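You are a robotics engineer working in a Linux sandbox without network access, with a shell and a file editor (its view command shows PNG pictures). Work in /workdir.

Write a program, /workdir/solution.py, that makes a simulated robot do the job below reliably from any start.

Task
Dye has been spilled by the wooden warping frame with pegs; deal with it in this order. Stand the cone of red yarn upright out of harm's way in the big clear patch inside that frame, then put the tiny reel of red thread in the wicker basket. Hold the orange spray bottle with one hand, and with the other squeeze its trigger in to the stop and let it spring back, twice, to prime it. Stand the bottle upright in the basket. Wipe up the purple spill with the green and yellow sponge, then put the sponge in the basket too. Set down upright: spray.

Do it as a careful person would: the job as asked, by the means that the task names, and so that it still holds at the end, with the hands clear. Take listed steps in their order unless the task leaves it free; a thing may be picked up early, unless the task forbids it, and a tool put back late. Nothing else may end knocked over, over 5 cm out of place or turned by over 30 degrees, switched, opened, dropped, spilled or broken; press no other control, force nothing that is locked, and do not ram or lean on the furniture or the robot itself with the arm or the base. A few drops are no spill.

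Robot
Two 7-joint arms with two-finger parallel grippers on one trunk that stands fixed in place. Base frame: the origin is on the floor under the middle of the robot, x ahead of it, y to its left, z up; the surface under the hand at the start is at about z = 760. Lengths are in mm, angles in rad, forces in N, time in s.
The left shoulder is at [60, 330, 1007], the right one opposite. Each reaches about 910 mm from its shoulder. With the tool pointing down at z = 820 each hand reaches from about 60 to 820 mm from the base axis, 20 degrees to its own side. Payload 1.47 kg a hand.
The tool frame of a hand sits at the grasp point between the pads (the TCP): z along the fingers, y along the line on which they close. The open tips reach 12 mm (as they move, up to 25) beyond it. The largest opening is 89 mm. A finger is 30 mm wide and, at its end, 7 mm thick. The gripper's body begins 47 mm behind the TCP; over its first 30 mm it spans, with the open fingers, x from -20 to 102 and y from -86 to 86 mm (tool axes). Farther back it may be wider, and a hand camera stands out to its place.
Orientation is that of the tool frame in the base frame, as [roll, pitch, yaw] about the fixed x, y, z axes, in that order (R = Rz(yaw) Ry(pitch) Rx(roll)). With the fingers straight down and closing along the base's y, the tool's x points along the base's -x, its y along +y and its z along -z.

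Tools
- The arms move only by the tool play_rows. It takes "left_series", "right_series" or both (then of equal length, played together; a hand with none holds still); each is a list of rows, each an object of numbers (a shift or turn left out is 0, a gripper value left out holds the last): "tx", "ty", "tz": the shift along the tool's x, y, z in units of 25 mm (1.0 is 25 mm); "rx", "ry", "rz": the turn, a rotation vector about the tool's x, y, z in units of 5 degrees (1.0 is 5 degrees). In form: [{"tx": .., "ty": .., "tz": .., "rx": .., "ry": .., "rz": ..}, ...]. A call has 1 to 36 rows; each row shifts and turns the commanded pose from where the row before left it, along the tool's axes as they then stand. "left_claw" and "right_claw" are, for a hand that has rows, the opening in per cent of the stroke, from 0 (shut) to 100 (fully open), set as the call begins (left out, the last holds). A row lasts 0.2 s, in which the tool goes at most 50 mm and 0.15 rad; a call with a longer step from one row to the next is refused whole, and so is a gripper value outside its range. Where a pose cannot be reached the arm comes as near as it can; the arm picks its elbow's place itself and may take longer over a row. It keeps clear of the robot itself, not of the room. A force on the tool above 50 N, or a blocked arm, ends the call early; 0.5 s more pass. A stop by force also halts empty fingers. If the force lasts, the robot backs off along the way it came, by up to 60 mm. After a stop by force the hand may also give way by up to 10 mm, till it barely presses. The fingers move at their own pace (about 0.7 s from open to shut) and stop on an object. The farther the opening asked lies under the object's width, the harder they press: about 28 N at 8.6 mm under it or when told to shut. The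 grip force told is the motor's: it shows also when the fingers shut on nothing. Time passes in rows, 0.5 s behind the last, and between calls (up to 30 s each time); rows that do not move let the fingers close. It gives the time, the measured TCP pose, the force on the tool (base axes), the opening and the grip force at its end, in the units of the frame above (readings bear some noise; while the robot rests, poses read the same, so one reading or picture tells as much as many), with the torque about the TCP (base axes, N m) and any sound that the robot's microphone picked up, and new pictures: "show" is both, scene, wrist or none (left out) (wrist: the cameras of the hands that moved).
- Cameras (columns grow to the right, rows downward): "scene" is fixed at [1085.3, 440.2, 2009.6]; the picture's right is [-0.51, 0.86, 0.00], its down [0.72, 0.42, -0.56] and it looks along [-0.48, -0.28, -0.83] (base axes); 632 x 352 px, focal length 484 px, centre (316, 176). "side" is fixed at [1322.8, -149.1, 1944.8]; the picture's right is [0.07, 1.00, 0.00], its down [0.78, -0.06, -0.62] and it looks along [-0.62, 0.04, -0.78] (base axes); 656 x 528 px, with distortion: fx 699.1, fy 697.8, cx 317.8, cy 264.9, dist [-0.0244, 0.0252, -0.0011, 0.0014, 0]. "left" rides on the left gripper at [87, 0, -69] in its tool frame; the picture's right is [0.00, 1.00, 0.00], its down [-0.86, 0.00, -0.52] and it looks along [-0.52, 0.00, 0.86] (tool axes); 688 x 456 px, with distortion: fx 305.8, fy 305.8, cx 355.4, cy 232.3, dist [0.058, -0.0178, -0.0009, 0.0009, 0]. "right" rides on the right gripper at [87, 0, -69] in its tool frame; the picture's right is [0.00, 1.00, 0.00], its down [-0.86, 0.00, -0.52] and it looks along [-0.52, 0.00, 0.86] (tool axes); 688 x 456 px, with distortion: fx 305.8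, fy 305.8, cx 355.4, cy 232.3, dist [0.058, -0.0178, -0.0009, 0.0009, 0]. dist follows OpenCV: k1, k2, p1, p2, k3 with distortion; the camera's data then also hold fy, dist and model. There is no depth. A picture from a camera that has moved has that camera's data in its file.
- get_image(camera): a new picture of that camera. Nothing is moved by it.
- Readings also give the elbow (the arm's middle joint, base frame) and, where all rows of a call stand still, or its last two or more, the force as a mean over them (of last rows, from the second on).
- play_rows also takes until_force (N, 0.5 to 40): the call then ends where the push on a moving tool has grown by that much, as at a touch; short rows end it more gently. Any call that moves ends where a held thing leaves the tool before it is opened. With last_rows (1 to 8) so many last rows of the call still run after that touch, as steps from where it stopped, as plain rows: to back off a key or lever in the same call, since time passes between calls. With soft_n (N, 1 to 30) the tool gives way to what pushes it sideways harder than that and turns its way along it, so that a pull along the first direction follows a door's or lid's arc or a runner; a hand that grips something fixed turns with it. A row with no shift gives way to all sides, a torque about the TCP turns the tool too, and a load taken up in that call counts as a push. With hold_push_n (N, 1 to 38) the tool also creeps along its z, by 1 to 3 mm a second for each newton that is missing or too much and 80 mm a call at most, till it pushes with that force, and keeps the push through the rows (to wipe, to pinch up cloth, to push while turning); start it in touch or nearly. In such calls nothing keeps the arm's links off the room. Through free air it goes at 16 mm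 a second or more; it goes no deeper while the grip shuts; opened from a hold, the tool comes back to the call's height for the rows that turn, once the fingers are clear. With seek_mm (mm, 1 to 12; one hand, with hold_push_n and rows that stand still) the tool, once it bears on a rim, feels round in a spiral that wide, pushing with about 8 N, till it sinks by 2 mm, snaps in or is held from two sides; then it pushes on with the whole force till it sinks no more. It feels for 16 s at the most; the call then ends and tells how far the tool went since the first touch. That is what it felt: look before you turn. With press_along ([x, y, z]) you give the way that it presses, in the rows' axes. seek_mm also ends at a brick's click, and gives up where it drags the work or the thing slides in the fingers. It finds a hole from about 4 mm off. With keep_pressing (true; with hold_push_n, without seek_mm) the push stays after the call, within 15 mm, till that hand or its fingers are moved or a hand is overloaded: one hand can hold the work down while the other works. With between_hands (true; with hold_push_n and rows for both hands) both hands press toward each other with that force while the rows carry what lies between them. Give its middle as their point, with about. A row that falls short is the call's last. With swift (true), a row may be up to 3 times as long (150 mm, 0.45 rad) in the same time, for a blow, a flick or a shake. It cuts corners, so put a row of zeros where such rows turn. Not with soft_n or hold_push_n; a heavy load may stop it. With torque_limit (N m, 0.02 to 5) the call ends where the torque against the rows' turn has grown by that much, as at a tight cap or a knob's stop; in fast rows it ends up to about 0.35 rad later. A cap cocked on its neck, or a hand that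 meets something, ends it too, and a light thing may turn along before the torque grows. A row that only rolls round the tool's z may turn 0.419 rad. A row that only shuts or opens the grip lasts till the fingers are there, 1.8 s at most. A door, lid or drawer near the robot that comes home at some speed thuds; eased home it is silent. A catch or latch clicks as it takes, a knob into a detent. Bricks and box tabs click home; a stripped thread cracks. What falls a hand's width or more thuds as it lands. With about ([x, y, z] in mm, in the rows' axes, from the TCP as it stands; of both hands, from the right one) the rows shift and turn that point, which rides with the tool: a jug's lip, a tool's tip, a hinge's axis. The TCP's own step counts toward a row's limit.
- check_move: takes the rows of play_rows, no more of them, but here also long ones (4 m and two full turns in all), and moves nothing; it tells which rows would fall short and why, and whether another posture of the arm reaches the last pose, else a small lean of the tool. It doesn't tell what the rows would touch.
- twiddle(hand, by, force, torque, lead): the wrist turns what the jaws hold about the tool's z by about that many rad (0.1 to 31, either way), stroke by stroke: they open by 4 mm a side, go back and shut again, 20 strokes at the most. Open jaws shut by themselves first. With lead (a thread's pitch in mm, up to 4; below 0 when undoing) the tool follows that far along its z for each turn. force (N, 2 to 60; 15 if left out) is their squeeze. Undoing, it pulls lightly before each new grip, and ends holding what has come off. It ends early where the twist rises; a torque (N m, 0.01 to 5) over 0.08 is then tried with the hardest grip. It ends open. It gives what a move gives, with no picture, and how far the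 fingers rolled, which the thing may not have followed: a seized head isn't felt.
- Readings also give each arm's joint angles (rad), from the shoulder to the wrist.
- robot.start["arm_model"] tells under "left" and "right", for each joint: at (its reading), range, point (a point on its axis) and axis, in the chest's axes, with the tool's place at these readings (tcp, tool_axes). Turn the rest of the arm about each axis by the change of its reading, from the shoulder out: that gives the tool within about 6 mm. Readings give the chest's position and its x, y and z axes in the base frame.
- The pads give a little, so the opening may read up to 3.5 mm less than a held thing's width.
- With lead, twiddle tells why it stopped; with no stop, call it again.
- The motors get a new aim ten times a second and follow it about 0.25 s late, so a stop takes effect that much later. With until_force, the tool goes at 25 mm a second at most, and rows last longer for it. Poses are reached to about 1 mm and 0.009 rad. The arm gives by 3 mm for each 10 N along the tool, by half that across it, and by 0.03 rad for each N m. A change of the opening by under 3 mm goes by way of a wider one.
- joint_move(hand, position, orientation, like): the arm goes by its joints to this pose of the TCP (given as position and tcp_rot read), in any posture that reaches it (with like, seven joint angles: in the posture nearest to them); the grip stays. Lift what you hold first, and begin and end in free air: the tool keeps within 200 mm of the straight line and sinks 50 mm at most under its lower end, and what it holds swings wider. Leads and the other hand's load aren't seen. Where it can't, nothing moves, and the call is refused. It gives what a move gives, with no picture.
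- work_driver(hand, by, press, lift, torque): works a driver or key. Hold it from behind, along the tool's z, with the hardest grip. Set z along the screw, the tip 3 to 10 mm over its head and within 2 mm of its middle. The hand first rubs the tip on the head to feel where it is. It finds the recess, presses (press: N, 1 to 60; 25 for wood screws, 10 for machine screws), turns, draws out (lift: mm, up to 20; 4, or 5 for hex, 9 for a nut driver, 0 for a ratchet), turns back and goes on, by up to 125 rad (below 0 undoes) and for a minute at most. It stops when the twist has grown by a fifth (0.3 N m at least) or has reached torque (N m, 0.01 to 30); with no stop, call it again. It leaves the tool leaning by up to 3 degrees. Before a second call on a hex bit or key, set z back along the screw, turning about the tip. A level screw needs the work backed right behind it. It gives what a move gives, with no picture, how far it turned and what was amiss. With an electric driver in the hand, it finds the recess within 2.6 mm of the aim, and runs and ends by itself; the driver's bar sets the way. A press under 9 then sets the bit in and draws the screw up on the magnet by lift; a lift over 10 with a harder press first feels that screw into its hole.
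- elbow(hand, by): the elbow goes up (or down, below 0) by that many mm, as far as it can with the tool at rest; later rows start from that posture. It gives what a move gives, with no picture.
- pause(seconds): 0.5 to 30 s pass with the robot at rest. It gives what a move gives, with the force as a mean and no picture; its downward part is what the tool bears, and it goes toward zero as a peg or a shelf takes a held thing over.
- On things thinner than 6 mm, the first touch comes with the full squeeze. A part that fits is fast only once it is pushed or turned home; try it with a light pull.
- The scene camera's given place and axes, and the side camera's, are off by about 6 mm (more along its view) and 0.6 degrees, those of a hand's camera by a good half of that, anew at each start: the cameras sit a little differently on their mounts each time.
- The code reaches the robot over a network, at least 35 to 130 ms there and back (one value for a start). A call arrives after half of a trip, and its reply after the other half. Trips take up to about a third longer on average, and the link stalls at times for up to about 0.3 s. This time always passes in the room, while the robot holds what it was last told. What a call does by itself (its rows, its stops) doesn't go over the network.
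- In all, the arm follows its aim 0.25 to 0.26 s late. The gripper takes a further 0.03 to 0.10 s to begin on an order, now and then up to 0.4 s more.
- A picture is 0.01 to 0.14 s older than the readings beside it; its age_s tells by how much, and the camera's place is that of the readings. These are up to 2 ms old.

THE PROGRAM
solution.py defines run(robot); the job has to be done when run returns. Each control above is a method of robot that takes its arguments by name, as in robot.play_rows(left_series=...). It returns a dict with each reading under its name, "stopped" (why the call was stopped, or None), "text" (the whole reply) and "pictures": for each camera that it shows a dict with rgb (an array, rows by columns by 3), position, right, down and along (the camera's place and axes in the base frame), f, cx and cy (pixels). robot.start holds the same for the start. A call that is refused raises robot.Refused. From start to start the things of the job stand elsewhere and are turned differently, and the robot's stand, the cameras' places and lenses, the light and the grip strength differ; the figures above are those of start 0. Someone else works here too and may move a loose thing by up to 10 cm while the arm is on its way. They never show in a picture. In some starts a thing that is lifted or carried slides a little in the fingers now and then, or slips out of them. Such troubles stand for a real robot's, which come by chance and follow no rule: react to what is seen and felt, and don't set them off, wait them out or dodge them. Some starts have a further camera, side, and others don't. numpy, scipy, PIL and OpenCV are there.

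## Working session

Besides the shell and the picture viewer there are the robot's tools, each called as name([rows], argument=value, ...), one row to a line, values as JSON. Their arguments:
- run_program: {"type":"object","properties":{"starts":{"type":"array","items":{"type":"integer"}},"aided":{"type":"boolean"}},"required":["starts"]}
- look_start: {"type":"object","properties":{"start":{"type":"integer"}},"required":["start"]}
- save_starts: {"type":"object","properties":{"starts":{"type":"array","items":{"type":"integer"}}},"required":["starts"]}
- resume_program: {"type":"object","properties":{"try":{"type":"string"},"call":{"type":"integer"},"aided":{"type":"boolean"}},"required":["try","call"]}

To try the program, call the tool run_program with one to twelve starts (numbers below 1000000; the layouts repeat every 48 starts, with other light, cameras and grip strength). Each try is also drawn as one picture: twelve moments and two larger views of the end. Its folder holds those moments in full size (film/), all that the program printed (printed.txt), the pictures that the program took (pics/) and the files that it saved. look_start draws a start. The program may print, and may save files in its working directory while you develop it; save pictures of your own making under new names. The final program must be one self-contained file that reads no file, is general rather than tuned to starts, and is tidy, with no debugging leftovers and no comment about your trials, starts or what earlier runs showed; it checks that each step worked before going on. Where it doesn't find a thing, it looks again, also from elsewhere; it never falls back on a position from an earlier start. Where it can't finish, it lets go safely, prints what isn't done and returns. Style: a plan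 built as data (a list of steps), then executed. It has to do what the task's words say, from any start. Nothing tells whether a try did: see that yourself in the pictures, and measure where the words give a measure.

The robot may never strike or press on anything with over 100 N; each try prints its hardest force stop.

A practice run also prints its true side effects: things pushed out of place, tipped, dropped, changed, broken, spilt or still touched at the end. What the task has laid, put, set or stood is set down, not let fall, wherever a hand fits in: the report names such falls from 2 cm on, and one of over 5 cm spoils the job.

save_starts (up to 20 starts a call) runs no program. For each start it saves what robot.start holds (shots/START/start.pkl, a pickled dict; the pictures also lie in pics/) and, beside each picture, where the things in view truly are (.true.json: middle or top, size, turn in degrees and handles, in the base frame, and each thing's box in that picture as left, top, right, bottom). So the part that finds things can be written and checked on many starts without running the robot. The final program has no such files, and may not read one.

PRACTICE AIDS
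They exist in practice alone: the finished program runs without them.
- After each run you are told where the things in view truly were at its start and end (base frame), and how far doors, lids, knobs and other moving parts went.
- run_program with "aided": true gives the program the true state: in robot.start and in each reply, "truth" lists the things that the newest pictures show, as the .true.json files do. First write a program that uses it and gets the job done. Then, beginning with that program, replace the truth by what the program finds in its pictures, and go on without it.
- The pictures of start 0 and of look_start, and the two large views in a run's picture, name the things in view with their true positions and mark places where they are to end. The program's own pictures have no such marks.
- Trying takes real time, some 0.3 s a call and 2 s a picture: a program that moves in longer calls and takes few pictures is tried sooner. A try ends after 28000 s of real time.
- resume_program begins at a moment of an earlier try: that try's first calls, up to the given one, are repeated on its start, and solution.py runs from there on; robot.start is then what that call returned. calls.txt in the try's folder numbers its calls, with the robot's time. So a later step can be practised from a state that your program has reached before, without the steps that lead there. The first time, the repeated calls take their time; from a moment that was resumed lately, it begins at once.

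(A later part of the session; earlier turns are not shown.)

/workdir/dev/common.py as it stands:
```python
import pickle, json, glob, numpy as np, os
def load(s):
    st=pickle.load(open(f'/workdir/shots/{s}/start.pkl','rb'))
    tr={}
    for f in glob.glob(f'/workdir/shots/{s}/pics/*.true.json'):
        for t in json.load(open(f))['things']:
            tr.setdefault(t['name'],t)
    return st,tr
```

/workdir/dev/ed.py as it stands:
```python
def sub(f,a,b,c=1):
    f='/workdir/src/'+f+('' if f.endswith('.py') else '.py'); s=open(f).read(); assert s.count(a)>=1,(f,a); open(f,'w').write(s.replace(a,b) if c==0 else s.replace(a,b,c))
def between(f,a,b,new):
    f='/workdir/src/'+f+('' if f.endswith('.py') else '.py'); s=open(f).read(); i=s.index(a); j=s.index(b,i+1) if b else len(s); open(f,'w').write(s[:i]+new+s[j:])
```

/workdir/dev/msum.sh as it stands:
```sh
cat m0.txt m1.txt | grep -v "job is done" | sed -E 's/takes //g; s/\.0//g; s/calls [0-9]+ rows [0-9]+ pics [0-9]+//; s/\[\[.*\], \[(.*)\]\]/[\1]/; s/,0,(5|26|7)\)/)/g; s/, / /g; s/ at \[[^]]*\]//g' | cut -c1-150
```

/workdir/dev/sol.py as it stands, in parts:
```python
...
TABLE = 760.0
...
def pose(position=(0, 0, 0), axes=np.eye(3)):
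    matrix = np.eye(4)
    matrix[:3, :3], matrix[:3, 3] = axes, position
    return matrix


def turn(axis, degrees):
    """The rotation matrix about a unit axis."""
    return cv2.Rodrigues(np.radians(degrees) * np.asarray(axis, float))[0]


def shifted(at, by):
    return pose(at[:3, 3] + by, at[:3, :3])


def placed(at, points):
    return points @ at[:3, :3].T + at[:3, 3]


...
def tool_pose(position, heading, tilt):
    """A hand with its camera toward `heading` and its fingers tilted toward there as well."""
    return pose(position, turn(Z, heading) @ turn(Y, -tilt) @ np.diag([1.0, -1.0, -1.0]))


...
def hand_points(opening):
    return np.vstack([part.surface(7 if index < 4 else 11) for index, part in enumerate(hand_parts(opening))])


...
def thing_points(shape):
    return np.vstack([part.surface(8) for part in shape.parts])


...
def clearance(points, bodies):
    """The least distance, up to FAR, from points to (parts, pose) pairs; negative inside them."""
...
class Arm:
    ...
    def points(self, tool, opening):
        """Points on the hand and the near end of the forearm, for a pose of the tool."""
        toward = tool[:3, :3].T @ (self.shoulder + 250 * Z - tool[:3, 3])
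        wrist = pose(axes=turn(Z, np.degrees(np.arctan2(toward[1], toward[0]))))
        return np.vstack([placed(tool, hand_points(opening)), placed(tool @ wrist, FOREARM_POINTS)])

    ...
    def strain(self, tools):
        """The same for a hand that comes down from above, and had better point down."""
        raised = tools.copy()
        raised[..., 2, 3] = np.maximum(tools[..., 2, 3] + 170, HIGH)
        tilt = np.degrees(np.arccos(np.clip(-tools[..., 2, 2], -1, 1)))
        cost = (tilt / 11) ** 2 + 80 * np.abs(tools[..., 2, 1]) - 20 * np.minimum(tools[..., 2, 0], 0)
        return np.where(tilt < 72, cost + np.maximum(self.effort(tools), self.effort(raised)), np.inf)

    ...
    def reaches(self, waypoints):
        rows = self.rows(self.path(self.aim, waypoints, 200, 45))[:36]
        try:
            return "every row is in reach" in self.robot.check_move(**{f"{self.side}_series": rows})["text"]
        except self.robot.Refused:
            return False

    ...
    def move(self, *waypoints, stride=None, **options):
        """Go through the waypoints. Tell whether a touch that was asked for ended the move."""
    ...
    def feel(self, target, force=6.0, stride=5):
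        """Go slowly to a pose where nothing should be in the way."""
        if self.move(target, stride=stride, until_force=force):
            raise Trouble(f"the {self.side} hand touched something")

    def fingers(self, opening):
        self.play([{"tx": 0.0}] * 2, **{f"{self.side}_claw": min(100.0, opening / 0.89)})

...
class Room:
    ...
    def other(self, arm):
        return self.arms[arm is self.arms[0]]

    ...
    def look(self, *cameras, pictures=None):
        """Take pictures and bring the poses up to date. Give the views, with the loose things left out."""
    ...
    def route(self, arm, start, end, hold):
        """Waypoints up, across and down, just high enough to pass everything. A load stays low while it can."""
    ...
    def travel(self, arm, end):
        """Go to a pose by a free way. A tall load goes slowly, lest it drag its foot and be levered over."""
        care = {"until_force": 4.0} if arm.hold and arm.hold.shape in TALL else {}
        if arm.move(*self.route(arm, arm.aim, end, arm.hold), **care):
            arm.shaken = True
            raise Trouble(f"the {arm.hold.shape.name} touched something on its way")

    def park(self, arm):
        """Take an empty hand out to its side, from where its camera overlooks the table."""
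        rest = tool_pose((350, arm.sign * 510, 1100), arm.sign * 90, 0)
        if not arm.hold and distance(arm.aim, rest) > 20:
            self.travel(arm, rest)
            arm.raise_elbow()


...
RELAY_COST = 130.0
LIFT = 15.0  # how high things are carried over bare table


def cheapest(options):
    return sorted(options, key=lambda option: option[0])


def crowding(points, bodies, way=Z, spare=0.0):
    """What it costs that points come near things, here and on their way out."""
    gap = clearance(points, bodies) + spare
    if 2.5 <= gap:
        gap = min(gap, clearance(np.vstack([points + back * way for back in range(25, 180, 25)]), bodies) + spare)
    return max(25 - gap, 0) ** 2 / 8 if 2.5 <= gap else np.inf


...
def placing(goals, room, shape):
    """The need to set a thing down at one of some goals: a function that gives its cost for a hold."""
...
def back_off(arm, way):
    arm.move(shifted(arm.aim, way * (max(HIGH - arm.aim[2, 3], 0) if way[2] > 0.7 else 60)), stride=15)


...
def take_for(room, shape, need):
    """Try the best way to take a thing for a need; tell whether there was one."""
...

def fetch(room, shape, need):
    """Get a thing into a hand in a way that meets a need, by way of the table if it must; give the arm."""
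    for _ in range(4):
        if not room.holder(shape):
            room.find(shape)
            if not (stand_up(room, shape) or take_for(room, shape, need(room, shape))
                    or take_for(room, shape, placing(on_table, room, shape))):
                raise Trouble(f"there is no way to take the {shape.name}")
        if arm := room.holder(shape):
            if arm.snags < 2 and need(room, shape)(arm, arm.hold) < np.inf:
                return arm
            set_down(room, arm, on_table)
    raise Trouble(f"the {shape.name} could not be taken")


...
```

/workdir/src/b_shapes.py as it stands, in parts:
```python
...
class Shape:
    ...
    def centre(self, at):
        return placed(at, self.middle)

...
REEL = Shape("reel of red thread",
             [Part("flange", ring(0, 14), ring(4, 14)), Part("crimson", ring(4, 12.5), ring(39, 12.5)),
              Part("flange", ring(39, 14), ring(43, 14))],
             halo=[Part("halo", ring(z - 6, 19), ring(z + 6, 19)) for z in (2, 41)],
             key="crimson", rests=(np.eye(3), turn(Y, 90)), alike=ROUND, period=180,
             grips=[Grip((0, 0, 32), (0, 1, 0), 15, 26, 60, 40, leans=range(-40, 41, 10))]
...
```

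```bash
cd /workdir/src; cat i_steps.py j_plan.py; cd ../dev; cat t8.py; cat build.sh; cat debug.py
```

```text
# ------------------------------------------------------------------------------------- the places

# The basket just takes all three things. Along the diagonal from the bottle's corner:
BOTTLE_OUT, SPONGE_OUT, REEL_ASIDE = 51.0, -23.0, 56.0
SPONGE_SEATS = ((7, 0), (14, 0), (25, 0), (40, 0), *product((7, 14), (8, -8)), *product((14,), (20, -20)))  # height, tilt


def in_patch(room, shape):
    """Goals in the clear patch of the frame."""
    return goals_for(room, shape, [(shifted(pose(room.patch), -X * nearer), nearer * 2) for nearer in (0, 10, 20)])


def diagonals(room):
    """Frames on the basket's floor with x toward each corner, and what the sponge would cost with the bottle there."""
    arm = room.nearest(room.at[BASKET][:3, 3])
    reel = [(REEL.obstacles, room.at[REEL])] if REEL in room.at and not room.holder(REEL) else []
    for corner in range(45, 360, 90):
        frame = room.at[BASKET] @ pose(BASKET_FLOOR * Z, turn(Z, corner))
        tool = frame @ tool_pose((SPONGE_OUT - 7, 0, 50), 180, 0)
        cost = 2 * arm.strain(tool) + crowding(arm.points(tool, 74), [(FRAME.obstacles, room.at[FRAME])])
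        sponge = placed(frame @ pose((SPONGE_OUT, 0, 12)), thing_points(SPONGE))
        yield frame, min(cost, 300.0) + 200 * (clearance(np.vstack([arm.points(tool, 74), sponge]), reel) < 0)


def in_basket(room, shape):
    """Goals in the basket that leave room for what is still to come."""
    entries = []
    for frame, later in diagonals(room):
        if shape is REEL:
            entries += [(frame @ REEL.resting(np.array([along, side * (REEL_ASIDE - short)]), heading, rest, 0),
                         later + 3 * short + along / 2 + 30 * (rest is not REEL.rests[0]))
                        for side, short, along, rest in product((1, -1), (0, 6, 12, 24), (0, 10), REEL.rests)
                        for heading in ([0] if REEL.spins(rest) else (0, 45, 90, 135))]
        elif shape is BOTTLE:
            entries += [(frame @ pose((BOTTLE_OUT - short, aside, 0), turn(Z, heading)), later + 6 * short)
                        for short, aside, heading in product((0, 3, 8, 16), (0, -5, 5), (90, -90))]
        else:
            entries += [(frame @ SPONGE.resting(np.array([SPONGE_OUT + along, aside]), heading, turn(Y, tilt) @ rest, lift),
                         (lift - 7) * (1 if lift < 20 else 4) + abs(tilt) * 1.5)
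                        for along, aside, heading, (lift, tilt), rest in product(
                            (0, -3, 3, -7, 7), (0, -5, 5), (0, -12, 12), SPONGE_SEATS, SPONGE.rests[:2])]
    return goals_for(room, shape, entries)


def stands_in_patch(room, shape):
    return upright(room, shape) and np.linalg.norm((room.at[shape][:3, 3] - room.patch)[:2]) < 45


def lies_in_basket(room, shape):
    return room.in_basket(shape.centre(room.at[shape]), margin=8)


def stands_in_basket(room, shape):
    return upright(room, shape) and lies_in_basket(room, shape)


# -------------------------------------------------------------------------------------- the steps

STROKES = 2
TRIGGER_FREE = 78.0  # an opening that lets the trigger all the way out
WIPE_PUSH = 6.0


def get_bearings(room):
    """Find the things, the frame with its clear patch, and the spill."""
    views = room.look("scene", *SIDES, pictures=room.robot.start["pictures"]) + room.survey()
    room.at[FRAME] = search_frame(views)
    for lookout in ((120, 60, 0), (120, -100, 0), (220, 0, 0)):
        views += room.look_at(placed(room.at[FRAME], np.array(lookout)))
        room.at[FRAME] = search_frame(views)
        close = [view for view in views if view.near]
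        room.patch, free = clear_patch(room.at[FRAME], close)
        room.dye = spill_in(room, close)
        if quality(FRAME, room.at[FRAME], views) > 0.35 and free > 60:
            return
    raise Trouble("the frame and its clear patch are not to be seen")


def spill_in(room, views):
    x, y = room.at[FRAME][:2, 3]
    return dye_in(views, (x - 330, x - 30), (y - 330, y + 330))


def put(room, shape, goals, is_there):
    room.find(BASKET)
    if not room.holder(shape):
        room.find(shape)
    if room.holder(shape) or not is_there(room, shape):
        set_down(room, fetch(room, shape, partial(placing, goals)), goals)
        room.find(shape)
        if not is_there(room, shape):
            raise Trouble(f"the {shape.name} is not where it was put")


def confirm(room, *placings):
    """Look everything over, and put back what is out of place. The reel may lie hidden in the basket."""
    room.survey()
    seen = room.seen
    room.look_at(room.at[BASKET][:3, 3], height=350)
    for shape, goals, is_there in placings:
        if not (is_there(room, shape) and (shape in seen | room.seen or shape is REEL)):
            put(room, shape, goals, is_there)


def at_trigger(at, arm, ahead=10.5):
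    """The level pose, camera beneath, in which an arm's fingers lie round the bottle's neck and trigger."""
    side = np.sign(at[:3, 1] @ (arm.shoulder - at[:3, 3]))
    return at @ tool_pose((ahead, 0, 157), 90 * side, -90)


def priming_places(room, arm, hold):
    """Poses just over the table in which one arm holds the bottle for the other, as (cost, pose)."""
    other, bodies = room.other(arm), room.bodies(but=BOTTLE)
    places = []
    for x, y, lift, heading in product((360, 400, 440), (0, 50, 100), (LIFT, 60), (0, 180)):
        at = pose((x, other.sign * y, TABLE + lift), turn(Z, heading))
        tool = at_trigger(at, other)
        gap = min(clearance(other.points(tool @ pose(-back * Z), 89), bodies) for back in (0, 90, 170))
        cost = (arm.strain(at @ hold.tool) + other.effort(tool) + crowding(placed(at, thing_points(BOTTLE)), bodies)
                + 5 * (30 - gap) + np.hypot(x - 400, y - 80) / 10 + lift / 3)
        if gap > 12 and cost < np.inf:
            places.append((cost, at))
    return cheapest(places)


def priming(room, shape):
    """The need to hold the bottle for the other hand, and to stand it in the basket afterwards."""
    into_basket = placing(in_basket, room, shape)

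    def cost(arm, hold, bound=np.inf):
        if slant(-hold.tool[:3, 2]) > 35 or arm is not room.nearest(room.at[BASKET][:3, 3]):
            return np.inf
        return next((cost + into_basket(arm, hold, bound) for cost, _ in priming_places(room, arm, hold)), np.inf)
    return cost


def prime(room, shape):
    if room.strokes == STROKES:
        return
    room.find(BASKET)
    holder = fetch(room, shape, priming)
    arm = room.other(holder)
    room.park(arm)
    room.travel(holder, priming_places(room, holder, holder.hold)[0][1] @ holder.hold.tool)
    arm.fingers(89)
    ready = at_trigger(holder.load_at(), arm, 14) @ pose(-90 * Z)
    aside = ready @ pose(-80 * Z)
    arm.move(shifted(aside, Z * (arm.aim[2, 3] - aside[2, 3])), aside, ready)
    seen = sight(room, holder, arm)
    slide = placed(seen, holder.hold.tool[:3, 3]) - holder.at[:3, 3]
    camera_error = slide - np.clip(slide, -4, 4)  # a longer slide would have been felt
    holder.note_load(at := shifted(seen, -camera_error))
    try:
        arm.move(at_trigger(at, arm, 14) @ pose(-60 * Z), stride=15)
        arm.feel(at_trigger(at, arm, 14))
        arm.move(at_trigger(at, arm), stride=3)
        while room.strokes < STROKES:
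            stroke(room, holder, arm)
    except Trouble:
        holder.snags = 2
        raise
    finally:
        arm.fingers(89)
        arm.move(ready, stride=12)
        if holder.hold:
            holder.note_load(shifted(sight(room, holder, arm), -camera_error))
        arm.move(aside, shifted(aside, 170 * Z))
        room.park(arm)


def sight(room, holder, arm):
    """Where the bottle seems to sit in the holder's fingers, seen from the side."""
    views = [room.view(arm.side)]
    at = holder.load_fits(views)[-1][0]
    return at if quality(BOTTLE, at, views) > 0.3 else holder.load_at()


def stroke(room, holder, arm):
    """Squeeze the trigger till it clicks at its stop, and let it spring back."""
    holder.check_grip()
    arm.fingers(0)
    clicked = arm.clicked
    room.strokes += clicked
    holder.check_grip()
    arm.fingers(TRIGGER_FREE)
    room.robot.pause(seconds=1.0)
    if not clicked:
        raise Trouble("the trigger did not go to its stop")


def lanes(dye, heading, rest):
    """The sponge's poses at the ends of overlapping lanes that run across its length over the dye."""
    axes = turn(Z, heading)
    low, high = (dye @ axes).min(0), (dye @ axes).max(0)
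    spread = max(high[0] - low[0] - 45, 10)
    middles = (low[0] + high[0]) / 2 + np.linspace(-spread, spread, int(spread / 32) + 2) / 2
    return np.array([SPONGE.resting(axes @ (x, y, 0), heading, rest) for index, x in enumerate(middles)
                     for y in (low[1] - 18, high[1] + 18)[::(-1) ** index]])


def best_lanes(room, arm, hold):
    """The cheapest lanes over the dye for a hold, as (cost, the tool's poses)."""
    rest, bodies = SPONGE.rests[int(hold.tool[2, 2] > 0)], room.bodies(but=SPONGE)
    options = []
    for heading in range(0, 360, 30):
        ends = lanes(room.dye, heading, rest)
        cost = arm.strain(ends @ hold.tool).max() + len(ends)
        if cost < np.inf:
            cost += crowding(np.vstack([np.vstack([arm.points(at @ hold.tool, 41), placed(at, SPONGE.corners)])
                                        for at in ends[[0, 1, -2, -1]]]), bodies)
        options.append((cost, ends @ hold.tool))
    return min(options, key=lambda option: option[0])


def wiping(room, shape):
    """The need to wipe with the sponge, and if it can be to put it in the basket with the same hold."""
    into_basket = placing(in_basket, room, shape)

    def cost(arm, hold, bound=np.inf):
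        first = best_lanes(room, arm, hold)[0]
        return first + min(into_basket(arm, hold, RELAY_COST), RELAY_COST) if first < bound else np.inf
    return cost


def look_for_dye(room, middle, arm=None):
    views = room.look_at(middle, arm, height=290 if arm else 400)
    room.dye = spill_in(room, views + room.look(room.other(arm or room.nearest(middle)).side))


def wipe(room, shape):
    if not room.wipes and not room.holder(shape):
        look_for_dye(room, room.dye.mean(0) if len(room.dye) else placed(room.at[FRAME], -170 * X))
    if not len(room.dye):
        raise Trouble("the spill is not to be seen")
    room.find(BASKET)
    middle = room.dye.mean(0)
    for _ in range(4):
        arm = fetch(room, shape, wiping)
        room.park(room.other(arm))
        first, *ends = best_lanes(room, arm, arm.hold)[1]
        room.travel(arm, shifted(first, 30 * Z))
        room.wipes += 1
        if not arm.move(shifted(first, -20 * Z), stride=3, until_force=3.0):
            raise Trouble("the sponge did not touch the table")
        ends = [shifted(end, Z * (arm.aim[2, 3] - end[2, 3])) for end in [*ends, *ends[-2::-1], first]]
        for end in ends:
            arm.move(shifted(end, Z * (arm.aim[2, 3] - end[2, 3])), stride=10, hold_push_n=WIPE_PUSH,
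                     press_along=[float(value) for value in -arm.aim[2, :3]])
        arm.move(shifted(arm.aim, 40 * Z), stride=10)
        look_for_dye(room, middle, arm)
        if len(room.dye) * CELL ** 2 < 20:
            return
    raise Trouble("dye is left on the table")


# --------------------------------------------------------------------------------------- the plan

ATTEMPTS = 7

CONE_IN_PATCH = (CONE, in_patch, stands_in_patch)
REEL_IN_BASKET = (REEL, in_basket, lies_in_basket)
BOTTLE_IN_BASKET = (BOTTLE, in_basket, stands_in_basket)
SPONGE_IN_BASKET = (SPONGE, in_basket, lies_in_basket)

PLAN = [
    ("find the things, the frame and the spill", get_bearings),
    ("stand the cone of red yarn in the frame's clear patch", put, *CONE_IN_PATCH),
    ("put the reel of red thread in the basket", put, *REEL_IN_BASKET),
    ("prime the spray bottle", prime, BOTTLE),
    ("stand the spray bottle in the basket", put, *BOTTLE_IN_BASKET),
    ("wipe up the spill", wipe, SPONGE),
    ("put the sponge in the basket", put, *SPONGE_IN_BASKET),
    ("see that all is still in place", confirm, CONE_IN_PATCH, REEL_IN_BASKET, BOTTLE_IN_BASKET, SPONGE_IN_BASKET),
]


def steady(room, arm):
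    """Set a shaken load down, to grip it anew, if it is upright and just over the table; else lift it clear."""
    at, arm.shaken = arm.load_at(), False
    if arm.hold.shape.heights(at).min() < TABLE + 30 and slant(at[:3, 2]) < 8:
        let_down(room, arm)
    else:
        arm.move(shifted(arm.aim, LIFT * Z), stride=5)


def recover(room):
    """Free the hands and look at everything anew."""
    for arm in sorted(room.arms, key=lambda arm: bool(arm.hold)):
        with suppress(Trouble):
            if arm.hold and arm.shaken:
                steady(room, arm)
            elif not arm.hold and arm.at[2, 3] < HIGH:
                arm.fingers(max(arm.width, 55))
                back_off(arm, Z)
    if BASKET in room.at and not any(arm.hold for arm in room.arms):
        room.look_at(room.at[BASKET][:3, 3], height=350)
    room.survey()


def carry_out(room, text, action, *details):
    for attempt in range(ATTEMPTS):
        try:
            if attempt:
                recover(room)
            action(room, *details)
            return True
        except (Trouble, room.robot.Refused) as trouble:
            print(f"{text}: {trouble}")
    return False


def withdraw(room):
    """Set down whatever is still held, on free table or else right where it is, and take the hands away."""
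    for arm in room.arms:
        with suppress(Trouble, room.robot.Refused):
            if arm.hold:
                set_down(room, arm, on_table)
        with suppress(Trouble, room.robot.Refused):
            if arm.hold:
                let_down(room, arm)
            room.park(arm)


def run(robot):
    room = Room(robot)
    done = len(list(takewhile(lambda step: carry_out(room, *step), PLAN)))
    withdraw(room)
    print("Not done: " + "; ".join(text for text, *_ in PLAN[done:]) if PLAN[done:] else "The job is done.")
# can a reel that has rolled against something be picked?
import sys; sys.argv=sys.argv[:1]+['0','0']
from mock import *
rng=np.random.default_rng(0); import collections; C=collections.Counter()
for n in range(0,48,2):
    m=Mock(n); room=Room(m); m.room=room; room.at=dict(m.T); room.at[CONE]=pose(placed(m.T[FRAME],np.array([124,92,0.])))
    for k in range(6):
        at=REEL.resting(np.array([rng.uniform(280,m.T[FRAME][0,3]-80),rng.uniform(-300,150)]),rng.uniform(0,180),REEL.rests[1])
        B=room.bodies(but=REEL); pts=thing_points(REEL)
        if clearance(placed(at,pts),B)<2 or room.in_basket(REEL.centre(at)): continue
        d=at[:3,1]*np.sign(at[:3,1]@(1,.5,0))
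        for s in range(300):
            if clearance(placed(at,pts),B)<0.5: break
            at=shifted(at,d)
        else: continue
        if rng.random()<.5:  # swung round to lie along the obstacle
            c=[REEL.resting(REEL.centre(at)+d*e,h,REEL.rests[1]) for e in range(15,-1,-1) for h in range(0,180,5)]
            at=next((a for a in c if clearance(placed(a,pts),B)>=0),at)
        room.at[REEL]=at; hit=min((s for s in room.at if s is not REEL),key=lambda s:clearance(placed(at,pts),[(s.obstacles,room.at[s])])).name
        p=picks(room,REEL); C[hit,bool(p)]+=1
        print(n,hit,REEL.centre(at).round(),round(np.degrees(np.arctan2(at[1,2],at[0,2]))),len(p),p and (round(p[0][0]),p[0][2].grip.across,p[0][2].grip.opening))
print(C)
#!/bin/bash
cd /workdir/src; cat [a-y]_*.py > /workdir/dev/sol.py
if [ "$1" = debug ]; then cat /workdir/dev/sol.py /workdir/dev/debug.py > /workdir/solution.py; fi
if [ "$1" = final ]; then cp /workdir/dev/sol.py /workdir/solution.py; fi


# ======================================================================== DEV ONLY
import time as _time, traceback as _tb, sys as _sys
_plain_run = run
_MAX = 400
import builtins as _b
_notes=[]
def print(*a,**k):
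    t=' '.join(map(str,a))
    if not t.startswith((' ','==','-')): _notes.append(f"#{_S['n']} {t.split(': ',1)[-1][:110]}")
    elif 'check_move' in t[:22]: _notes.append(f"#{_S['n']} cm")
    _b.print(*a,**k)
_S = {"truth": {}, "n": 0, "clock": 0, "pics": 0, "looks": []}
def _true_poses(tr):
    out={}
    def c(n): return np.array(tr[n]['centre'],float)
    def up(shape,n,add=0):
        if n in tr and tr[n].get('tilt',0)<3:
            ax=turn(Z,tr[n]['yaw']+add); out[shape]=pose(c(n)-ax@shape.middle,ax)
    up(CONE,'small yarn cone'); up(REEL,'thread spool'); up(BASKET,'wicker basket'); up(BOTTLE,'stain remover spray',180)
    if 'sponge' in tr and 'corners' in tr['sponge']:
        k=np.array(tr['sponge']['corners'])[:,:2]; e=[k[1]-k[0],k[2]-k[1]]; e=max(e,key=np.linalg.norm)
        ax=turn(Z,np.degrees(np.arctan2(e[1],e[0]))); out[SPONGE]=pose(c('sponge')-ax@SPONGE.middle,ax)
    return out
_NAMES={CONE:'small yarn cone',REEL:'thread spool',BASKET:'wicker basket',BOTTLE:'stain remover spray',SPONGE:'sponge'}
def _r(v,n=0): return np.round(np.asarray(v,float),n).tolist() if n else np.round(np.asarray(v,float)).astype(int).tolist()
class _Log:
    def __init__(s, robot):
        s._r=robot; s.start=robot.start; s.Refused=robot.Refused
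        _S['truth']={t['name']:t for t in robot.start.get('truth') or []}
    def __getattr__(s, name):
        f=getattr(s._r,name)
        def call(**k):
            who=' <'.join(fr.name for fr in _tb.extract_stack()[-2:-6:-1] if fr.name not in ('play','<genexpr>','<listcomp>','w'))
            try: r=f(**k)
            except s.Refused as e:
                print('   REFUSED',name,e); raise
            _S['n']+=1
            if _S['n']>_MAX: raise RuntimeError('too many calls')
            if r.get('truth'): _S['truth'].update({t['name']:t for t in r['truth']}); _S['fresh']=list(_S.get('fresh',[]))+[t['name'] for t in r['truth']]
            _S['pics']+=name=='get_image'
            if name=='play_rows':
                for h in SIDES:
                    if h+'_series' in k:
                        ax=Rotation.from_euler('xyz',r[h+'_tcp_rot']).as_matrix()
                        o={a:(b if not isinstance(b,float) else round(b,1)) for a,b in k.items() if 'series' not in a and a!='press_along'}
                        print(f"  #{_S['n']} t={r.get('clock',0):.0f} {h[0]} {len(k[h+'_series'])}r {o or ''} at {_r(r[h+'_position'])} tilt {slant(-ax[:,2]):.0f} w {r[h+'_gripper_width']:.1f} g {r[h+'_grasp_force']:.0f} F {_r(r[h+'_contact_force'],1)} el {_r(r[h+'_elbow'])} [{who}]", ('STOP '+str(r['stopped'])[:110].replace('the force on the tool changed by as much as was asked; the commanded pose now lies on the row','touch')) if r['stopped'] else '', ' '.join(l for l in r['text'].split('\n') if 'sound' in l or 'heard' in l or 'microph' in l))
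            elif name=='check_move':
                if 'every row is in reach' not in r['text']: print(f"  #{_S['n']} check_move",r['text'][:400])
            elif name=='elbow': print(f"  #{_S['n']} elbow {k} -> {_r(r[k['hand']+'_elbow'])}",r['stopped'] or '')
            elif name=='get_image': print(f"  #{_S['n']} image {k['camera']} [{who}]")
            return r
        return call
_look=Room.look
def _dlook(room,*cams,**k):
    before={s:a for s,a in room.at.items()}; holds=[a.hold for a in room.arms]
    rec=dict(range={s.name:a for s,a in room.range.items()},cams=cams,start=bool(k),first=_S['pics'],before={s.name:a for s,a in before.items()},arms=[(a.at,a.width,a.elbow,a.hold and (a.hold.shape.name,a.hold.shape.grips.index(a.hold.grip),a.hold.tool)) for a in room.arms])
    t=_time.process_time(); v=_look(room,*cams,**k)
    rec['truth']=dict(_S['truth']); rec['fresh']=set(_S.pop('fresh',())); rec['n']=_S['n']; _S['looks'].append(rec)
    T=_true_poses(_S['truth']); out=[]
    for s in LOOSE:
        arm=room.holder(s)
        if arm or s in room.seen:
            at=arm.load_at() if arm else room.at[s]; c=s.centre(at)
            txt=f"{s.name.split()[0 if s is not BOTTLE and s is not BASKET else 1]}{'*' if arm else ''}{_r(c)}"
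            if slant(at[:3,2])>3: txt+=f" sl{slant(at[:3,2]):.0f}"
            tt=_S['truth'].get(_NAMES[s])
            if tt and 'centre' in tt:
                txt+=f" e{_r(c-np.array(tt['centre']))}"
                if tt.get('tilt',0)>2: txt+=f" Tsl{tt['tilt']:.0f}"
            if s in T and len(s.alike)<5 and slant(at[:3,2])<3:
                d=np.degrees(np.arctan2(at[1,0],at[0,0])-np.arctan2(T[s][1,0],T[s][0,0])); txt+=f" a{(d+s.period/2)%s.period-s.period/2:.0f}"
            out.append(txt)
    print(f"     look {cams} {_time.process_time()-t:.1f}s:", '; '.join(out), 'HOLD CHANGED' if holds!=[a.hold for a in room.arms] else '', _S.pop('gain',''))
    return v
Room.look=_dlook
_nl=Arm.note_load
def _dnl(arm,now):
    at=arm.load_at(); sh=arm.hold.shape
    print(f"     refit d{_r(sh.centre(now)-sh.centre(at))} a{angle(now,at):.0f}")
    _nl(arm,now)
Arm.note_load=_dnl
_carry=carry_out
def carry_out(room,text,*a):
    print('==',text); t=_time.process_time(); r=_carry(room,text,*a)
    print('   done' if r else '   FAILED', f'cpu {_time.process_time()-t:.0f}s', 'dye',len(room.dye)*4, 'patch',room.patch is not None and _r(room.patch))
    return r
def run(robot):
    try: _plain_run(_Log(robot))
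    except Exception as e: print('CRASH',repr(e),' <'.join(f'{fr.name}:{fr.lineno}' for fr in _tb.extract_tb(e.__traceback__)[::-1]))
    import pickle; pickle.dump(_S['looks'],open('looks.pkl','wb'))
    _b.print('-'*2560); _b.print(' | '.join(_notes)[:900])
```

```bash
cd /workdir/dev; cat > /tmp/e1.py <<'EOF'
from ed import *
sub('h_carry','''def fetch(room, shape, need):''','''def pinches(room, shape):
    """Ways to close on a small thing anyhow and drag it back, as (cost, arm, the tool's pose, the way back)."""
    at, bodies = room.at[shape], room.bodies(but=shape)
    options = []
    for arm, heading, tilt, short in product(room.arms, range(0, 360, 15), (20, 35, 50, 65), (0, 6, 12)):
        way = turn(Z, heading) @ -X
        tool = tool_pose(shape.centre(at) + short * way, heading, tilt) @ pose(-15 * Z)
        tool = shifted(tool, Z * max(TABLE + 4 - placed(tool, hand_points(26))[:, 2].min(), 0))
        if (cost := arm.strain(tool) + 2 * short) < np.inf:
            hand = arm.points(tool, PINCH_OPENING)
            cost += crowding(np.vstack([hand, placed(at, thing_points(shape))]) + DRAG * way, bodies)
            gap = min(clearance(hand + share * DRAG * way, bodies) for share in (0, 0.5))
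            options += [(cost + 3 * max(10 - gap, 0), arm, tool, way)] * (gap > 0 and cost < np.inf)
    return cheapest(options)


def drag_clear(room, shape):
    """Try to drag the reel away from what it has rolled against; tell whether there was a way."""
    for _, arm, tool, way in pinches(room, shape)[:6] if shape is REEL else ():
        middle, before = shape.centre(room.at[shape]), shifted(tool, DRAG * way)
        room.park(room.other(arm))
        if arm.reaches([*room.route(arm, arm.aim, before, None), tool]):
            arm.fingers(PINCH_OPENING)
            room.travel(arm, shifted(before, 30 * Z))
            room.look(arm.side)
            if np.linalg.norm(shift := (shape.centre(room.at[shape]) - middle) * (1, 1, 0)) < 15:
                arm.feel(shifted(before, shift))
                arm.move(shifted(tool, shift), stride=4, until_force=4.0)
                arm.fingers(0)
                arm.move(shifted(before, shift + 2 * Z), stride=3)
                arm.fingers(PINCH_OPENING)
            back_off(arm, Z)
            room.look(arm.side)
            return True
    return False


def fetch(room, shape, need):''')
sub('h_carry','''                    or take_for(room, shape, placing(on_table, room, shape))):''','''                    or take_for(room, shape, placing(on_table, room, shape)) or drag_clear(room, shape)):''')
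sub('h_carry','''LIFT = 15.0  # how high things are carried over bare table
''','''LIFT = 15.0  # how high things are carried over bare table
DRAG = 45.0  # how far the reel is dragged from what it lies against
PINCH_OPENING = 68
''')
EOF
python3 /tmp/e1.py; bash build.sh debug
sed -i 's/p=picks(room,REEL); C\[hit,bool(p)\]+=1/p=picks(room,REEL); q=pinches(room,REEL); C[hit,bool(p),bool(q)]+=1/; s/^        print(n,hit/        if not q: print(n,hit/' t8.py; time python3 t8.py
```

```text
Traceback (most recent call last):
  File "/tmp/e1.py", line 1, in <module>
    from ed import *
ModuleNotFoundError: No module named 'ed'
Traceback (most recent call last):
  File "/workdir/dev/t8.py", line 20, in <module>
    p=picks(room,REEL); q=pinches(room,REEL); C[hit,bool(p),bool(q)]+=1
                          ^^^^^^^
NameError: name 'pinches' is not defined

real	0m0.669s
user	0m0.739s
sys	0m0.090s
```

```bash
cd /workdir/dev; PYTHONPATH=. python3 /tmp/e1.py; bash build.sh debug; time python3 t8.py
```

```text
Traceback (most recent call last):
  File "/workdir/dev/t8.py", line 20, in <module>
    p=picks(room,REEL); q=pinches(room,REEL); C[hit,bool(p),bool(q)]+=1
                          ~~~~~~~^^^^^^^^^^^
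  File "/workdir/dev/sol.py", line 1357, in pinches
    options += [(cost + 3 * max(10 - gap, 0), arm, tool, way)] * (gap > 0 and cost < np.inf)
               ~~~~~~~~~~~~~~~~~~~~~~~~~~~~~~~~~~~~~~~~~~~~~~~~^~~~~~~~~~~~~~~~~~~~~~~~~~~~~
TypeError: can't multiply sequence by non-int of type 'numpy.bool'

real	0m0.663s
user	0m0.782s
sys	0m0.084s
```

```bash
cd /workdir/dev; cat > /tmp/e1.py <<'EOF'
from ed import *
sub('h_carry','''            options += [(cost + 3 * max(10 - gap, 0), arm, tool, way)] * (gap > 0 and cost < np.inf)
''','''            if gap > 0 and cost < np.inf:
                options.append((cost + 3 * max(10 - gap, 0), arm, tool, way))
''')
EOF
PYTHONPATH=. python3 /tmp/e1.py; bash build.sh debug; time python3 t8.py
```

```text
2 warping frame [633. 166. 774.] 123 0 []
6 warping frame [561. 141. 774.] 0 4 (96, (0, 1, 0), 60)
6 warping frame [592.  39. 774.] 90 2 (109, (0, 0, 1), 68)
10 warping frame [581. 162. 774.] 146 0 []
16 warping frame [587. 167. 774.] 0 6 (68, (0, 1, 0), 60)
18 warping frame [ 525. -267.  774.] 90 0 []
18 warping frame [518. 193. 774.] 35 0 []
24 warping frame [575. 212. 774.] 20 0 []
34 warping frame [ 618. -317.  774.] 63 0 []
36 warping frame [ 637. -196.  774.] 106 0 []
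36 warping frame [629. 170. 774.] 103 1 (111, (0, 0, 1), 68)
38 warping frame [542. -78. 774.] 90 2 (93, (0, 0, -1), 68)
40 warping frame [ 589. -257.  774.] 85 0 []
40 warping frame [591. 156. 774.] 90 0 []
44 wicker basket [385. 113. 774.] 15 0 []
Counter({('warping frame', False, True): 38, ('warping frame', True, True): 21, ('wicker basket', False, True): 13, ('warping frame', False, False): 9, ('sponge', True, True): 7, ('warping frame', True, False): 5, ('spray bottle', True, True): 2, ('sponge', False, True): 2, ('spray bottle', False, True): 1, ('wicker basket', False, False): 1})
real	0m39.471s
user	0m39.514s
sys	0m0.112s
```

```bash
cd /workdir/dev; nproc; (python3 mock.py 0 24 > m0.txt 2>&1 & python3 mock.py 24 48 > m1.txt 2>&1; wait); bash msum.sh
```

```text
2
0 17s  l cone(40) l reel(30,0,15) r spra(10) l spra(10) l spon(10,15,25) [17 17 23]
1 18s  l cone(40) l reel(20,0,15) r spra(0) l spra(10) r spon(30,15,25) l spon(0,0,25) [21 -21 8]
2 15s  l cone(40) r reel(30,0,15) r spra(20) l spra(20) r spon(10,-15,25) [15 15 23]
3 16s  l cone(40) l reel(20,0,15) r spra(10) l spra(10) r spon(0,0,16) [-15 15 33]
4 16s  l cone(30) l reel(20,0,15) r spra(10) l spra(10) l spon(10,15,25) [-17 17 23]
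5 17s  l cone(20) l reel(20,0,15) r spra(35,0,17) l spra(10) l spon(0,15,25) [-15 -15 23]
6 17s  r cone(30) r reel(20,0,15) r spra(10) l spra(20) r spon(0,0,25) [-21 21 8]
7 14s  l cone(40) l reel(20,0,15) r spra(10) l spra(20) r spon(0,0,16) [17 12 33]
8 21s  l cone(40) r reel(30,0,15) r spra(10) l spra(10) r spon(0,0,16) l spon(0,-15,25) [16 16 8]
9 22s  l cone(40) l reel(20,0,15) r spra(10) l spra(10) r spon(10,0,16) l spon(0,-15,25) [-16 16 7]
10 17s  l cone(30) r reel(30,0,15) r spra(0) l spra(10) l spon(10,15,25) [-17 -17 23]
11 23s  l cone(40) l reel(20,0,15) r spra(10) l spra(10) r spon(10,0,16) l spon(0,0,25) [21 21 8]
12 16s  l cone(30) l reel(20,0,15) r spra(0) l spra(10) l spon(10,15,25) [-17 17 23]
13 18s  l cone(40) r reel(20,0,15) r spra(0) l spra(10) l spon(10,15,25) [17 17 23]
14 16s  l cone(30) l reel(20,0,15) r spra(10) l spra(10) l spon(10,15,25) [-17 -17 23]
15 14s  l cone(40) l reel(20,0,15) r spra(20) l spra(10) l spon(10,15,25) [17 -17 23]
16 13s  l cone(30) l reel(30,0,15) l spra(20) l spon(0,0,25) [14 20 14]
17 21s  l cone(40) l reel(20,0,15) r spra(10) l spra(20) r spon(10,0,16) l spon(0,0,25) [-21 21 8]
18 15s  l cone(30) l reel(20,0,15) r spra(0) l spra(10) l spon(10,15,25) [17 17 23]
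19 15s  l cone(40) r reel(30,0,15) l spra(30) r spon(10,0,16) l spon(10,15,25) [18 -18 8]
20 15s  r cone(40) l reel(20,0,15) r spra(0) l spra(10) r spon(0,0,25) [-21 -21 8]
21 13s  l cone(20) l reel(20,0,15) r spra(10) l spra(10) l spon(0,15,25) [-15 -15 23]
22 17s  r cone(30) l reel(20,0,15) r spra(10) l spra(10) r spon(0,0,25) [21 -21 8]
23 14s  l cone(20) l reel(20,0,15) r spra(0) l spra(10) l spon(10,15,25) [-17 17 23]
24 17s  l cone(40) l reel(20,0,15) r spra(10) l spra(10) l spon(10,15,25) [17 17 23]
25 14s  r cone(40) r reel(20,0,15) r spra(10) l spra(20) r spon(0,0,25) [-21 -21 8]
26 17s  l cone(20) l reel(20,0,15) r spra(0) l spra(10) l spon(0,15,25) [-15 -15 23]
27 17s  l cone(40) r reel(20,0,15) r spra(0) l spra(10) l spon(10,15,25) [17 17 23]
28 16s  l cone(40) r reel(30,0,15) r spra(10) l spra(20) r spon(10,-15,25) [15 15 23]
29 22s  r cone(40) l reel(20,0,15) r spra(10) l spra(10) r spon(0,0,16) l spon(10,15,25) [17 17 23]
30 16s  r cone(40) r reel(20,0,15) r spra(0) l spra(10) r spon(0,15,25) [-15 15 23]
31 16s  l cone(30) l reel(20,0,15) l spra(30) l spon(10,15,25) [17 -17 23]
32 20s  l cone(40) l reel(20,0,15) r spra(0) l spra(20) r spon(10,0,16) l spon(10,15,25) [-17 -17 23]
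33 16s  l cone(30) l reel(20,0,15) r spra(0) l spra(10) r spon(0,0,25) [14 20 14]
34 16s  l cone(40) r reel(20,0,15) r spra(20) l spra(10) r spon(0,0,25) [-21 -21 8]
35 17s  l cone(40) r reel(20,0,15) r spra(20) l spra(10) r spon(10,15,25) [-17 17 23]
36 20s  l cone(40) l reel(20,0,15) l spra(30) r spon(10,0,16) l spon(0,0,25) [-21 21 8]
37 17s  l cone(30) l reel(20,0,15) r spra(10) l spra(10) l spon(10,15,25) [17 -17 23]
38 14s  l cone(20) r reel(10,0,15) l reel(20,0,15) l spra(0) l spon(0,15,25) [-15 -15 23]
39 17s  l cone(30) r reel(20,0,15) r spra(10) l spra(10) l spon(0,0,25) [14 -20 14]
40 14s  l cone(40) r reel(40,0,15) r spra(10) l spra(10) l spon(10,15,25) [-17 -17 23]
41 14s  l cone(40) l reel(20,0,15) r spra(10) l spra(10) l spon(10,15,25) [-17 17 23]
42 13s  r cone(30) r reel(20,0,15) r spra(0) l spra(10) r spon(0,0,25) [-14 20 14]
43 17s  l cone(30) r reel(20,0,15) r spra(0) l spra(10) l spon(10,15,25) [17 -17 23]
44 17s  l cone(40) l reel(20,0,15) r spra(10) l spra(10) r spon(0,15,25) [15 -15 23]
45 13s  l cone(40) l reel(20,0,15) r spra(0) l spra(10) l spon(10,15,25) [-17 -17 23]
46 13s  l cone(20) l reel(30,0,15) l spra(10) l spon(0,15,25) [-15 -15 23]
47 15s  l cone(40) l reel(20,0,15) r spra(0) l spra(20) l spon(10,15,25) [-17 -17 23]
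```

run_program(starts=[25,26,37,38,41,35,42,43,44,45,46,47], aided=true)

```text
start 25: the program ran to its end; ended at 449 s after 206 calls; force stops 0; side effects: none; picture: runs/023_start25/film.png
truly, at the start (base frame, mm): small yarn cone middle [513.0, -41.0, 847.0], turned 87.0 degrees; space inside the warping board top [800.0, 20.0, 760.0], turned -90.0 degrees; thread spool middle [386.0, -330.0, 781.0], turned 112.0 degrees; wicker basket middle [468.0, 138.0, 805.0], turned 102.0 degrees; stain remover spray middle [506.0, -583.0, 872.0], turned 156.0 degrees; stain remover spray trigger middle [534.0, -596.0, 940.0], turned to -0.0 degrees (shut 0.0, open 20.0); basket top [468.0, 138.0, 768.0], turned 102.0 degrees; sponge middle [397.0, -98.0, 776.0]; taut yarn hank middle [676.0, -100.0, 813.0], turned -90.0 degrees
truly, at the end (base frame, mm): small yarn cone middle [847.0, 50.0, 847.0], turned 132.0 degrees; space inside the warping board top [800.0, 20.0, 760.0], turned -90.0 degrees; thread spool middle [498.0, 190.0, 789.0], turned 65.0 degrees; wicker basket middle [468.0, 138.0, 805.0], turned 102.0 degrees; stain remover spray middle [422.0, 157.0, 880.0], turned 58.0 degrees; stain remover spray trigger middle [406.0, 131.0, 948.0], turned to -0.0 degrees (shut 0.0, open 20.0); basket top [468.0, 138.0, 768.0], turned 102.0 degrees; sponge middle [491.0, 128.0, 784.0]
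truly, parts that move: stain remover spray trigger turns from 0 (shut) to 20 (open) degrees: -0 at the start, -0 to 20 on the way, -0 at the end
----------------------------------------------------------------------------------------------------------------------------------------------------------------------------------------------------------------------------------------------------------------------------------------------------------------------------------------------------------------------------------------------------------------------------------------------------------------------------------------------------------------------------------------------------------------------------------------------------------------------------------------------------------------------------------------------------------------------------------------------------------------------------------------------------------------------------------------------------------------------------------------------------------------------------------------------------------------------------------------------------------------------------------------------------------------------------------------------------------------------------------------------------------------------------------------------------------------------------------------------------------------------------------------------------------------------------------------------------------------------------------------------------------------------------------------------------------------------------------------------------------------------------------------------------------------------------------------------------------------------------------------------------------------------------------------------------------------------------------------------------------------------------------------------------------------------------------------------------------------------------------------------------------------------------------------------------------------------------------------------------------------------------------------------------------------------------------------------------------------------------------------------------------------------------------------------------------------------------------------------------------------------------------------------------------------------------------------------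------------------------------------------------------------------------------------------------------------------------------------------------------------------------------------
#79 the spray bottle slid in the fingers | #206 The job is done.

start 26: the program did not end by itself; ended at 103 s after 45 calls; force stops 0; side effects: sponge was laid on the spill, not wiped over it; picture: runs/023_start26/film.png
truly, at the start (base frame, mm): small yarn cone middle [401.0, 105.0, 847.0], turned -21.0 degrees; space inside the warping board top [700.0, 120.0, 760.0], turned -90.0 degrees; thread spool middle [266.0, -147.0, 781.0], turned 36.0 degrees; wicker basket middle [313.0, 276.0, 805.0], turned 96.0 degrees; stain remover spray middle [249.0, -289.0, 872.0], turned 68.0 degrees; stain remover spray trigger middle [237.0, -317.0, 940.0], turned to -0.0 degrees (shut 0.0, open 20.0); basket top [313.0, 276.0, 768.0], turned 96.0 degrees; sponge middle [253.0, 9.0, 776.0]; taut yarn hank middle [576.0, 0.0, 813.0], turned -90.0 degrees
truly, at the end (base frame, mm): small yarn cone middle [702.0, 111.0, 847.0], turned 39.0 degrees; space inside the warping board top [700.0, 120.0, 760.0], turned -90.0 degrees; thread spool middle [266.0, -147.0, 781.0], turned 36.0 degrees; wicker basket middle [313.0, 276.0, 805.0], turned 96.0 degrees; stain remover spray middle [249.0, -289.0, 872.0], turned 68.0 degrees; stain remover spray trigger middle [237.0, -317.0, 940.0], turned to -0.0 degrees (shut 0.0, open 20.0); basket top [313.0, 276.0, 768.0], turned 96.0 degrees; sponge middle [253.0, 9.0, 776.0]; taut yarn hank middle [576.0, 0.0, 813.0], turned -90.0 degrees
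truly, parts that move: stain remover spray trigger turns from 0 (shut) to 20 (open) degrees: -0 at the start, -0 to -0 on the way, -0 at the end; yarn scale tare button slides from 0 (shut) to 2 (open) mm: -0 at the start, -0 to -0 on the way, -0 at the end
w 64.2 g 24 F [0.1, 0.2, 0.6] el [31, 344, 1302] [fingers <take <take_for]  
  #26 t=50 l 3r  at [400, 106, 927] tilt 20 w 64.2 g 24 F [-0.2, 0.2, -1.9] el [26, 344, 1301] [move <take_for <fetch]  
  #28 t=74 l 27r {'until_force': 4.0} at [702, 109, 924] tilt 20 w 64.2 g 24 F [0.3, 0.0, -1.7] el [237, 264, 1240] [move <travel <set_down]  
  #29 image left [view <look <_dlook <set_down]
     look ('left',) 0.1s: cone*[703, 109, 861] e[-1, 0, 0]  
  #31 t=76 l 4r {'until_force': 4.0} at [702, 109, 924] tilt 20 w 64.2 g 24 F [0.8, 0.2, -1.7] el [237, 267, 1236] [move <travel <set_down]  
  #32 t=78 l 18r {'until_force': 3.0} at [699, 111, 911] tilt 20 w 64.2 g 24 F [0.3, 0.6, 0.7] el [240, 266, 1235] [move <lower <set_down] STOP stopped in row 10 (left hand): the force on the tool changed by as much as was asked; the commanded pose now l 
  #33 t=80 l 2r {'left_claw': 100.0} at [699, 111, 911] tilt 20 w 88.9 g 0 F [0.0, 0.6, 0.3] el [240, 266, 1235] [fingers <let_go <leave]  
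  #34 t=82 l 8r  at [699, 110, 1028] tilt 20 w 88.9 g 0 F [-0.1, -0.3, 0.4] el [220, 271, 1249] [move <back_off <leave]  
  #35 image left [view <look <_dlook <lower]
     look ('left',) 0.1s: cone[700, 114, 847] e[-2, 3, 0]  
   done cpu 1s dye 4804 patch [701, 109, 760]
== put the reel of red thread in the basket
  #36 t=86 l 17r  at [351, 513, 1104] tilt 0 w 88.9 g 0 F [0.1, 0.5, 0.8] el [-35, 348, 1287] [move <travel <park]  
  #37 image scene [view <look <_dlook <survey]
  #38 image left [view <look <_dlook <survey]
  #39 image right [view <look <_dlook <survey]
     look ('scene', 'left', 'right') 0.3s: cone[700, 114, 847] e[-2, 3, 0]; bottle[256, -271, 872] e[7, 18, 0] a-172; basket[315, 272, 804] e[2, -4, 0] a-0; sponge[256, 11, 776] e[3, 2, 0] a-1; reel[269, -144, 782] e[3, 3, 0]  
  #41 t=89 l 2r {'left_claw': 67.4} at [351, 513, 1104] tilt 0 w 59.4 g 0 F [-0.3, -0.7, -0.1] el [-35, 348, 1287] [fingers <take <take_for]  
  #42 t=94 l 21r  at [263, -145, 1025] tilt 20 w 59.4 g 0 F [0.8, 0.0, 0.1] el [54, 301, 1302] [move <travel <come_to]  
  #43 image left [view <look <_dlook <come_to]
     look ('left',) 0.2s: bottle[257, -267, 872] e[8, 22, 0] a180; basket[314, 280, 804] e[1, 4, 0] a-1; reel[267, -144, 782] e[1, 3, 0]  
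  #44 t=95 l 1r  at [264, -141, 1025] tilt 20 w 59.4 g 0 F [0.3, 0.0, -1.1] el [53, 311, 1304] [move <come_to <take]  
  #45 t=103 l 35r {'until_force': 6.0} at [263, -141, 851] tilt 20 w 59.4 g 0 F [0.0, -1.1, 0.3] el [119, 246, 1289] [move <feel <come_to]

start 37: the program ran to its end; ended at 414 s after 185 calls; force stops 0; side effects: none; picture: runs/023_start37/film.png
truly, at the start (base frame, mm): small yarn cone middle [455.0, 35.0, 847.0], turned 68.0 degrees; space inside the warping board top [750.0, 70.0, 760.0], turned -90.0 degrees; thread spool middle [334.0, -257.0, 781.0], turned 175.0 degrees; wicker basket middle [376.0, 251.0, 805.0], turned 80.0 degrees; stain remover spray middle [469.0, -517.0, 872.0], turned 112.0 degrees; stain remover spray trigger middle [481.0, -545.0, 940.0], turned to -0.0 degrees (shut 0.0, open 20.0); basket top [376.0, 251.0, 768.0], turned 80.0 degrees; sponge middle [311.0, 32.0, 776.0]
truly, at the end (base frame, mm): small yarn cone middle [775.0, 57.0, 847.0], turned 83.0 degrees; space inside the warping board top [750.0, 70.0, 760.0], turned -90.0 degrees; thread spool middle [411.0, 207.0, 789.0], turned 180.0 degrees; wicker basket middle [375.0, 251.0, 805.0], turned 80.0 degrees; stain remover spray middle [338.0, 222.0, 880.0], turned 125.0 degrees; stain remover spray trigger middle [355.0, 197.0, 948.0], turned to -0.0 degrees (shut 0.0, open 20.0); basket top [375.0, 251.0, 768.0], turned 80.0 degrees; sponge middle [398.0, 268.0, 784.0]
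truly, parts that move: stain remover spray trigger turns from 0 (shut) to 20 (open) degrees: -0 at the start, -0 to 20 on the way, -0 at the end; yarn scale tare button slides from 0 (shut) to 2 (open) mm: -0 at the start, -0 to -0 on the way, -0 at the end
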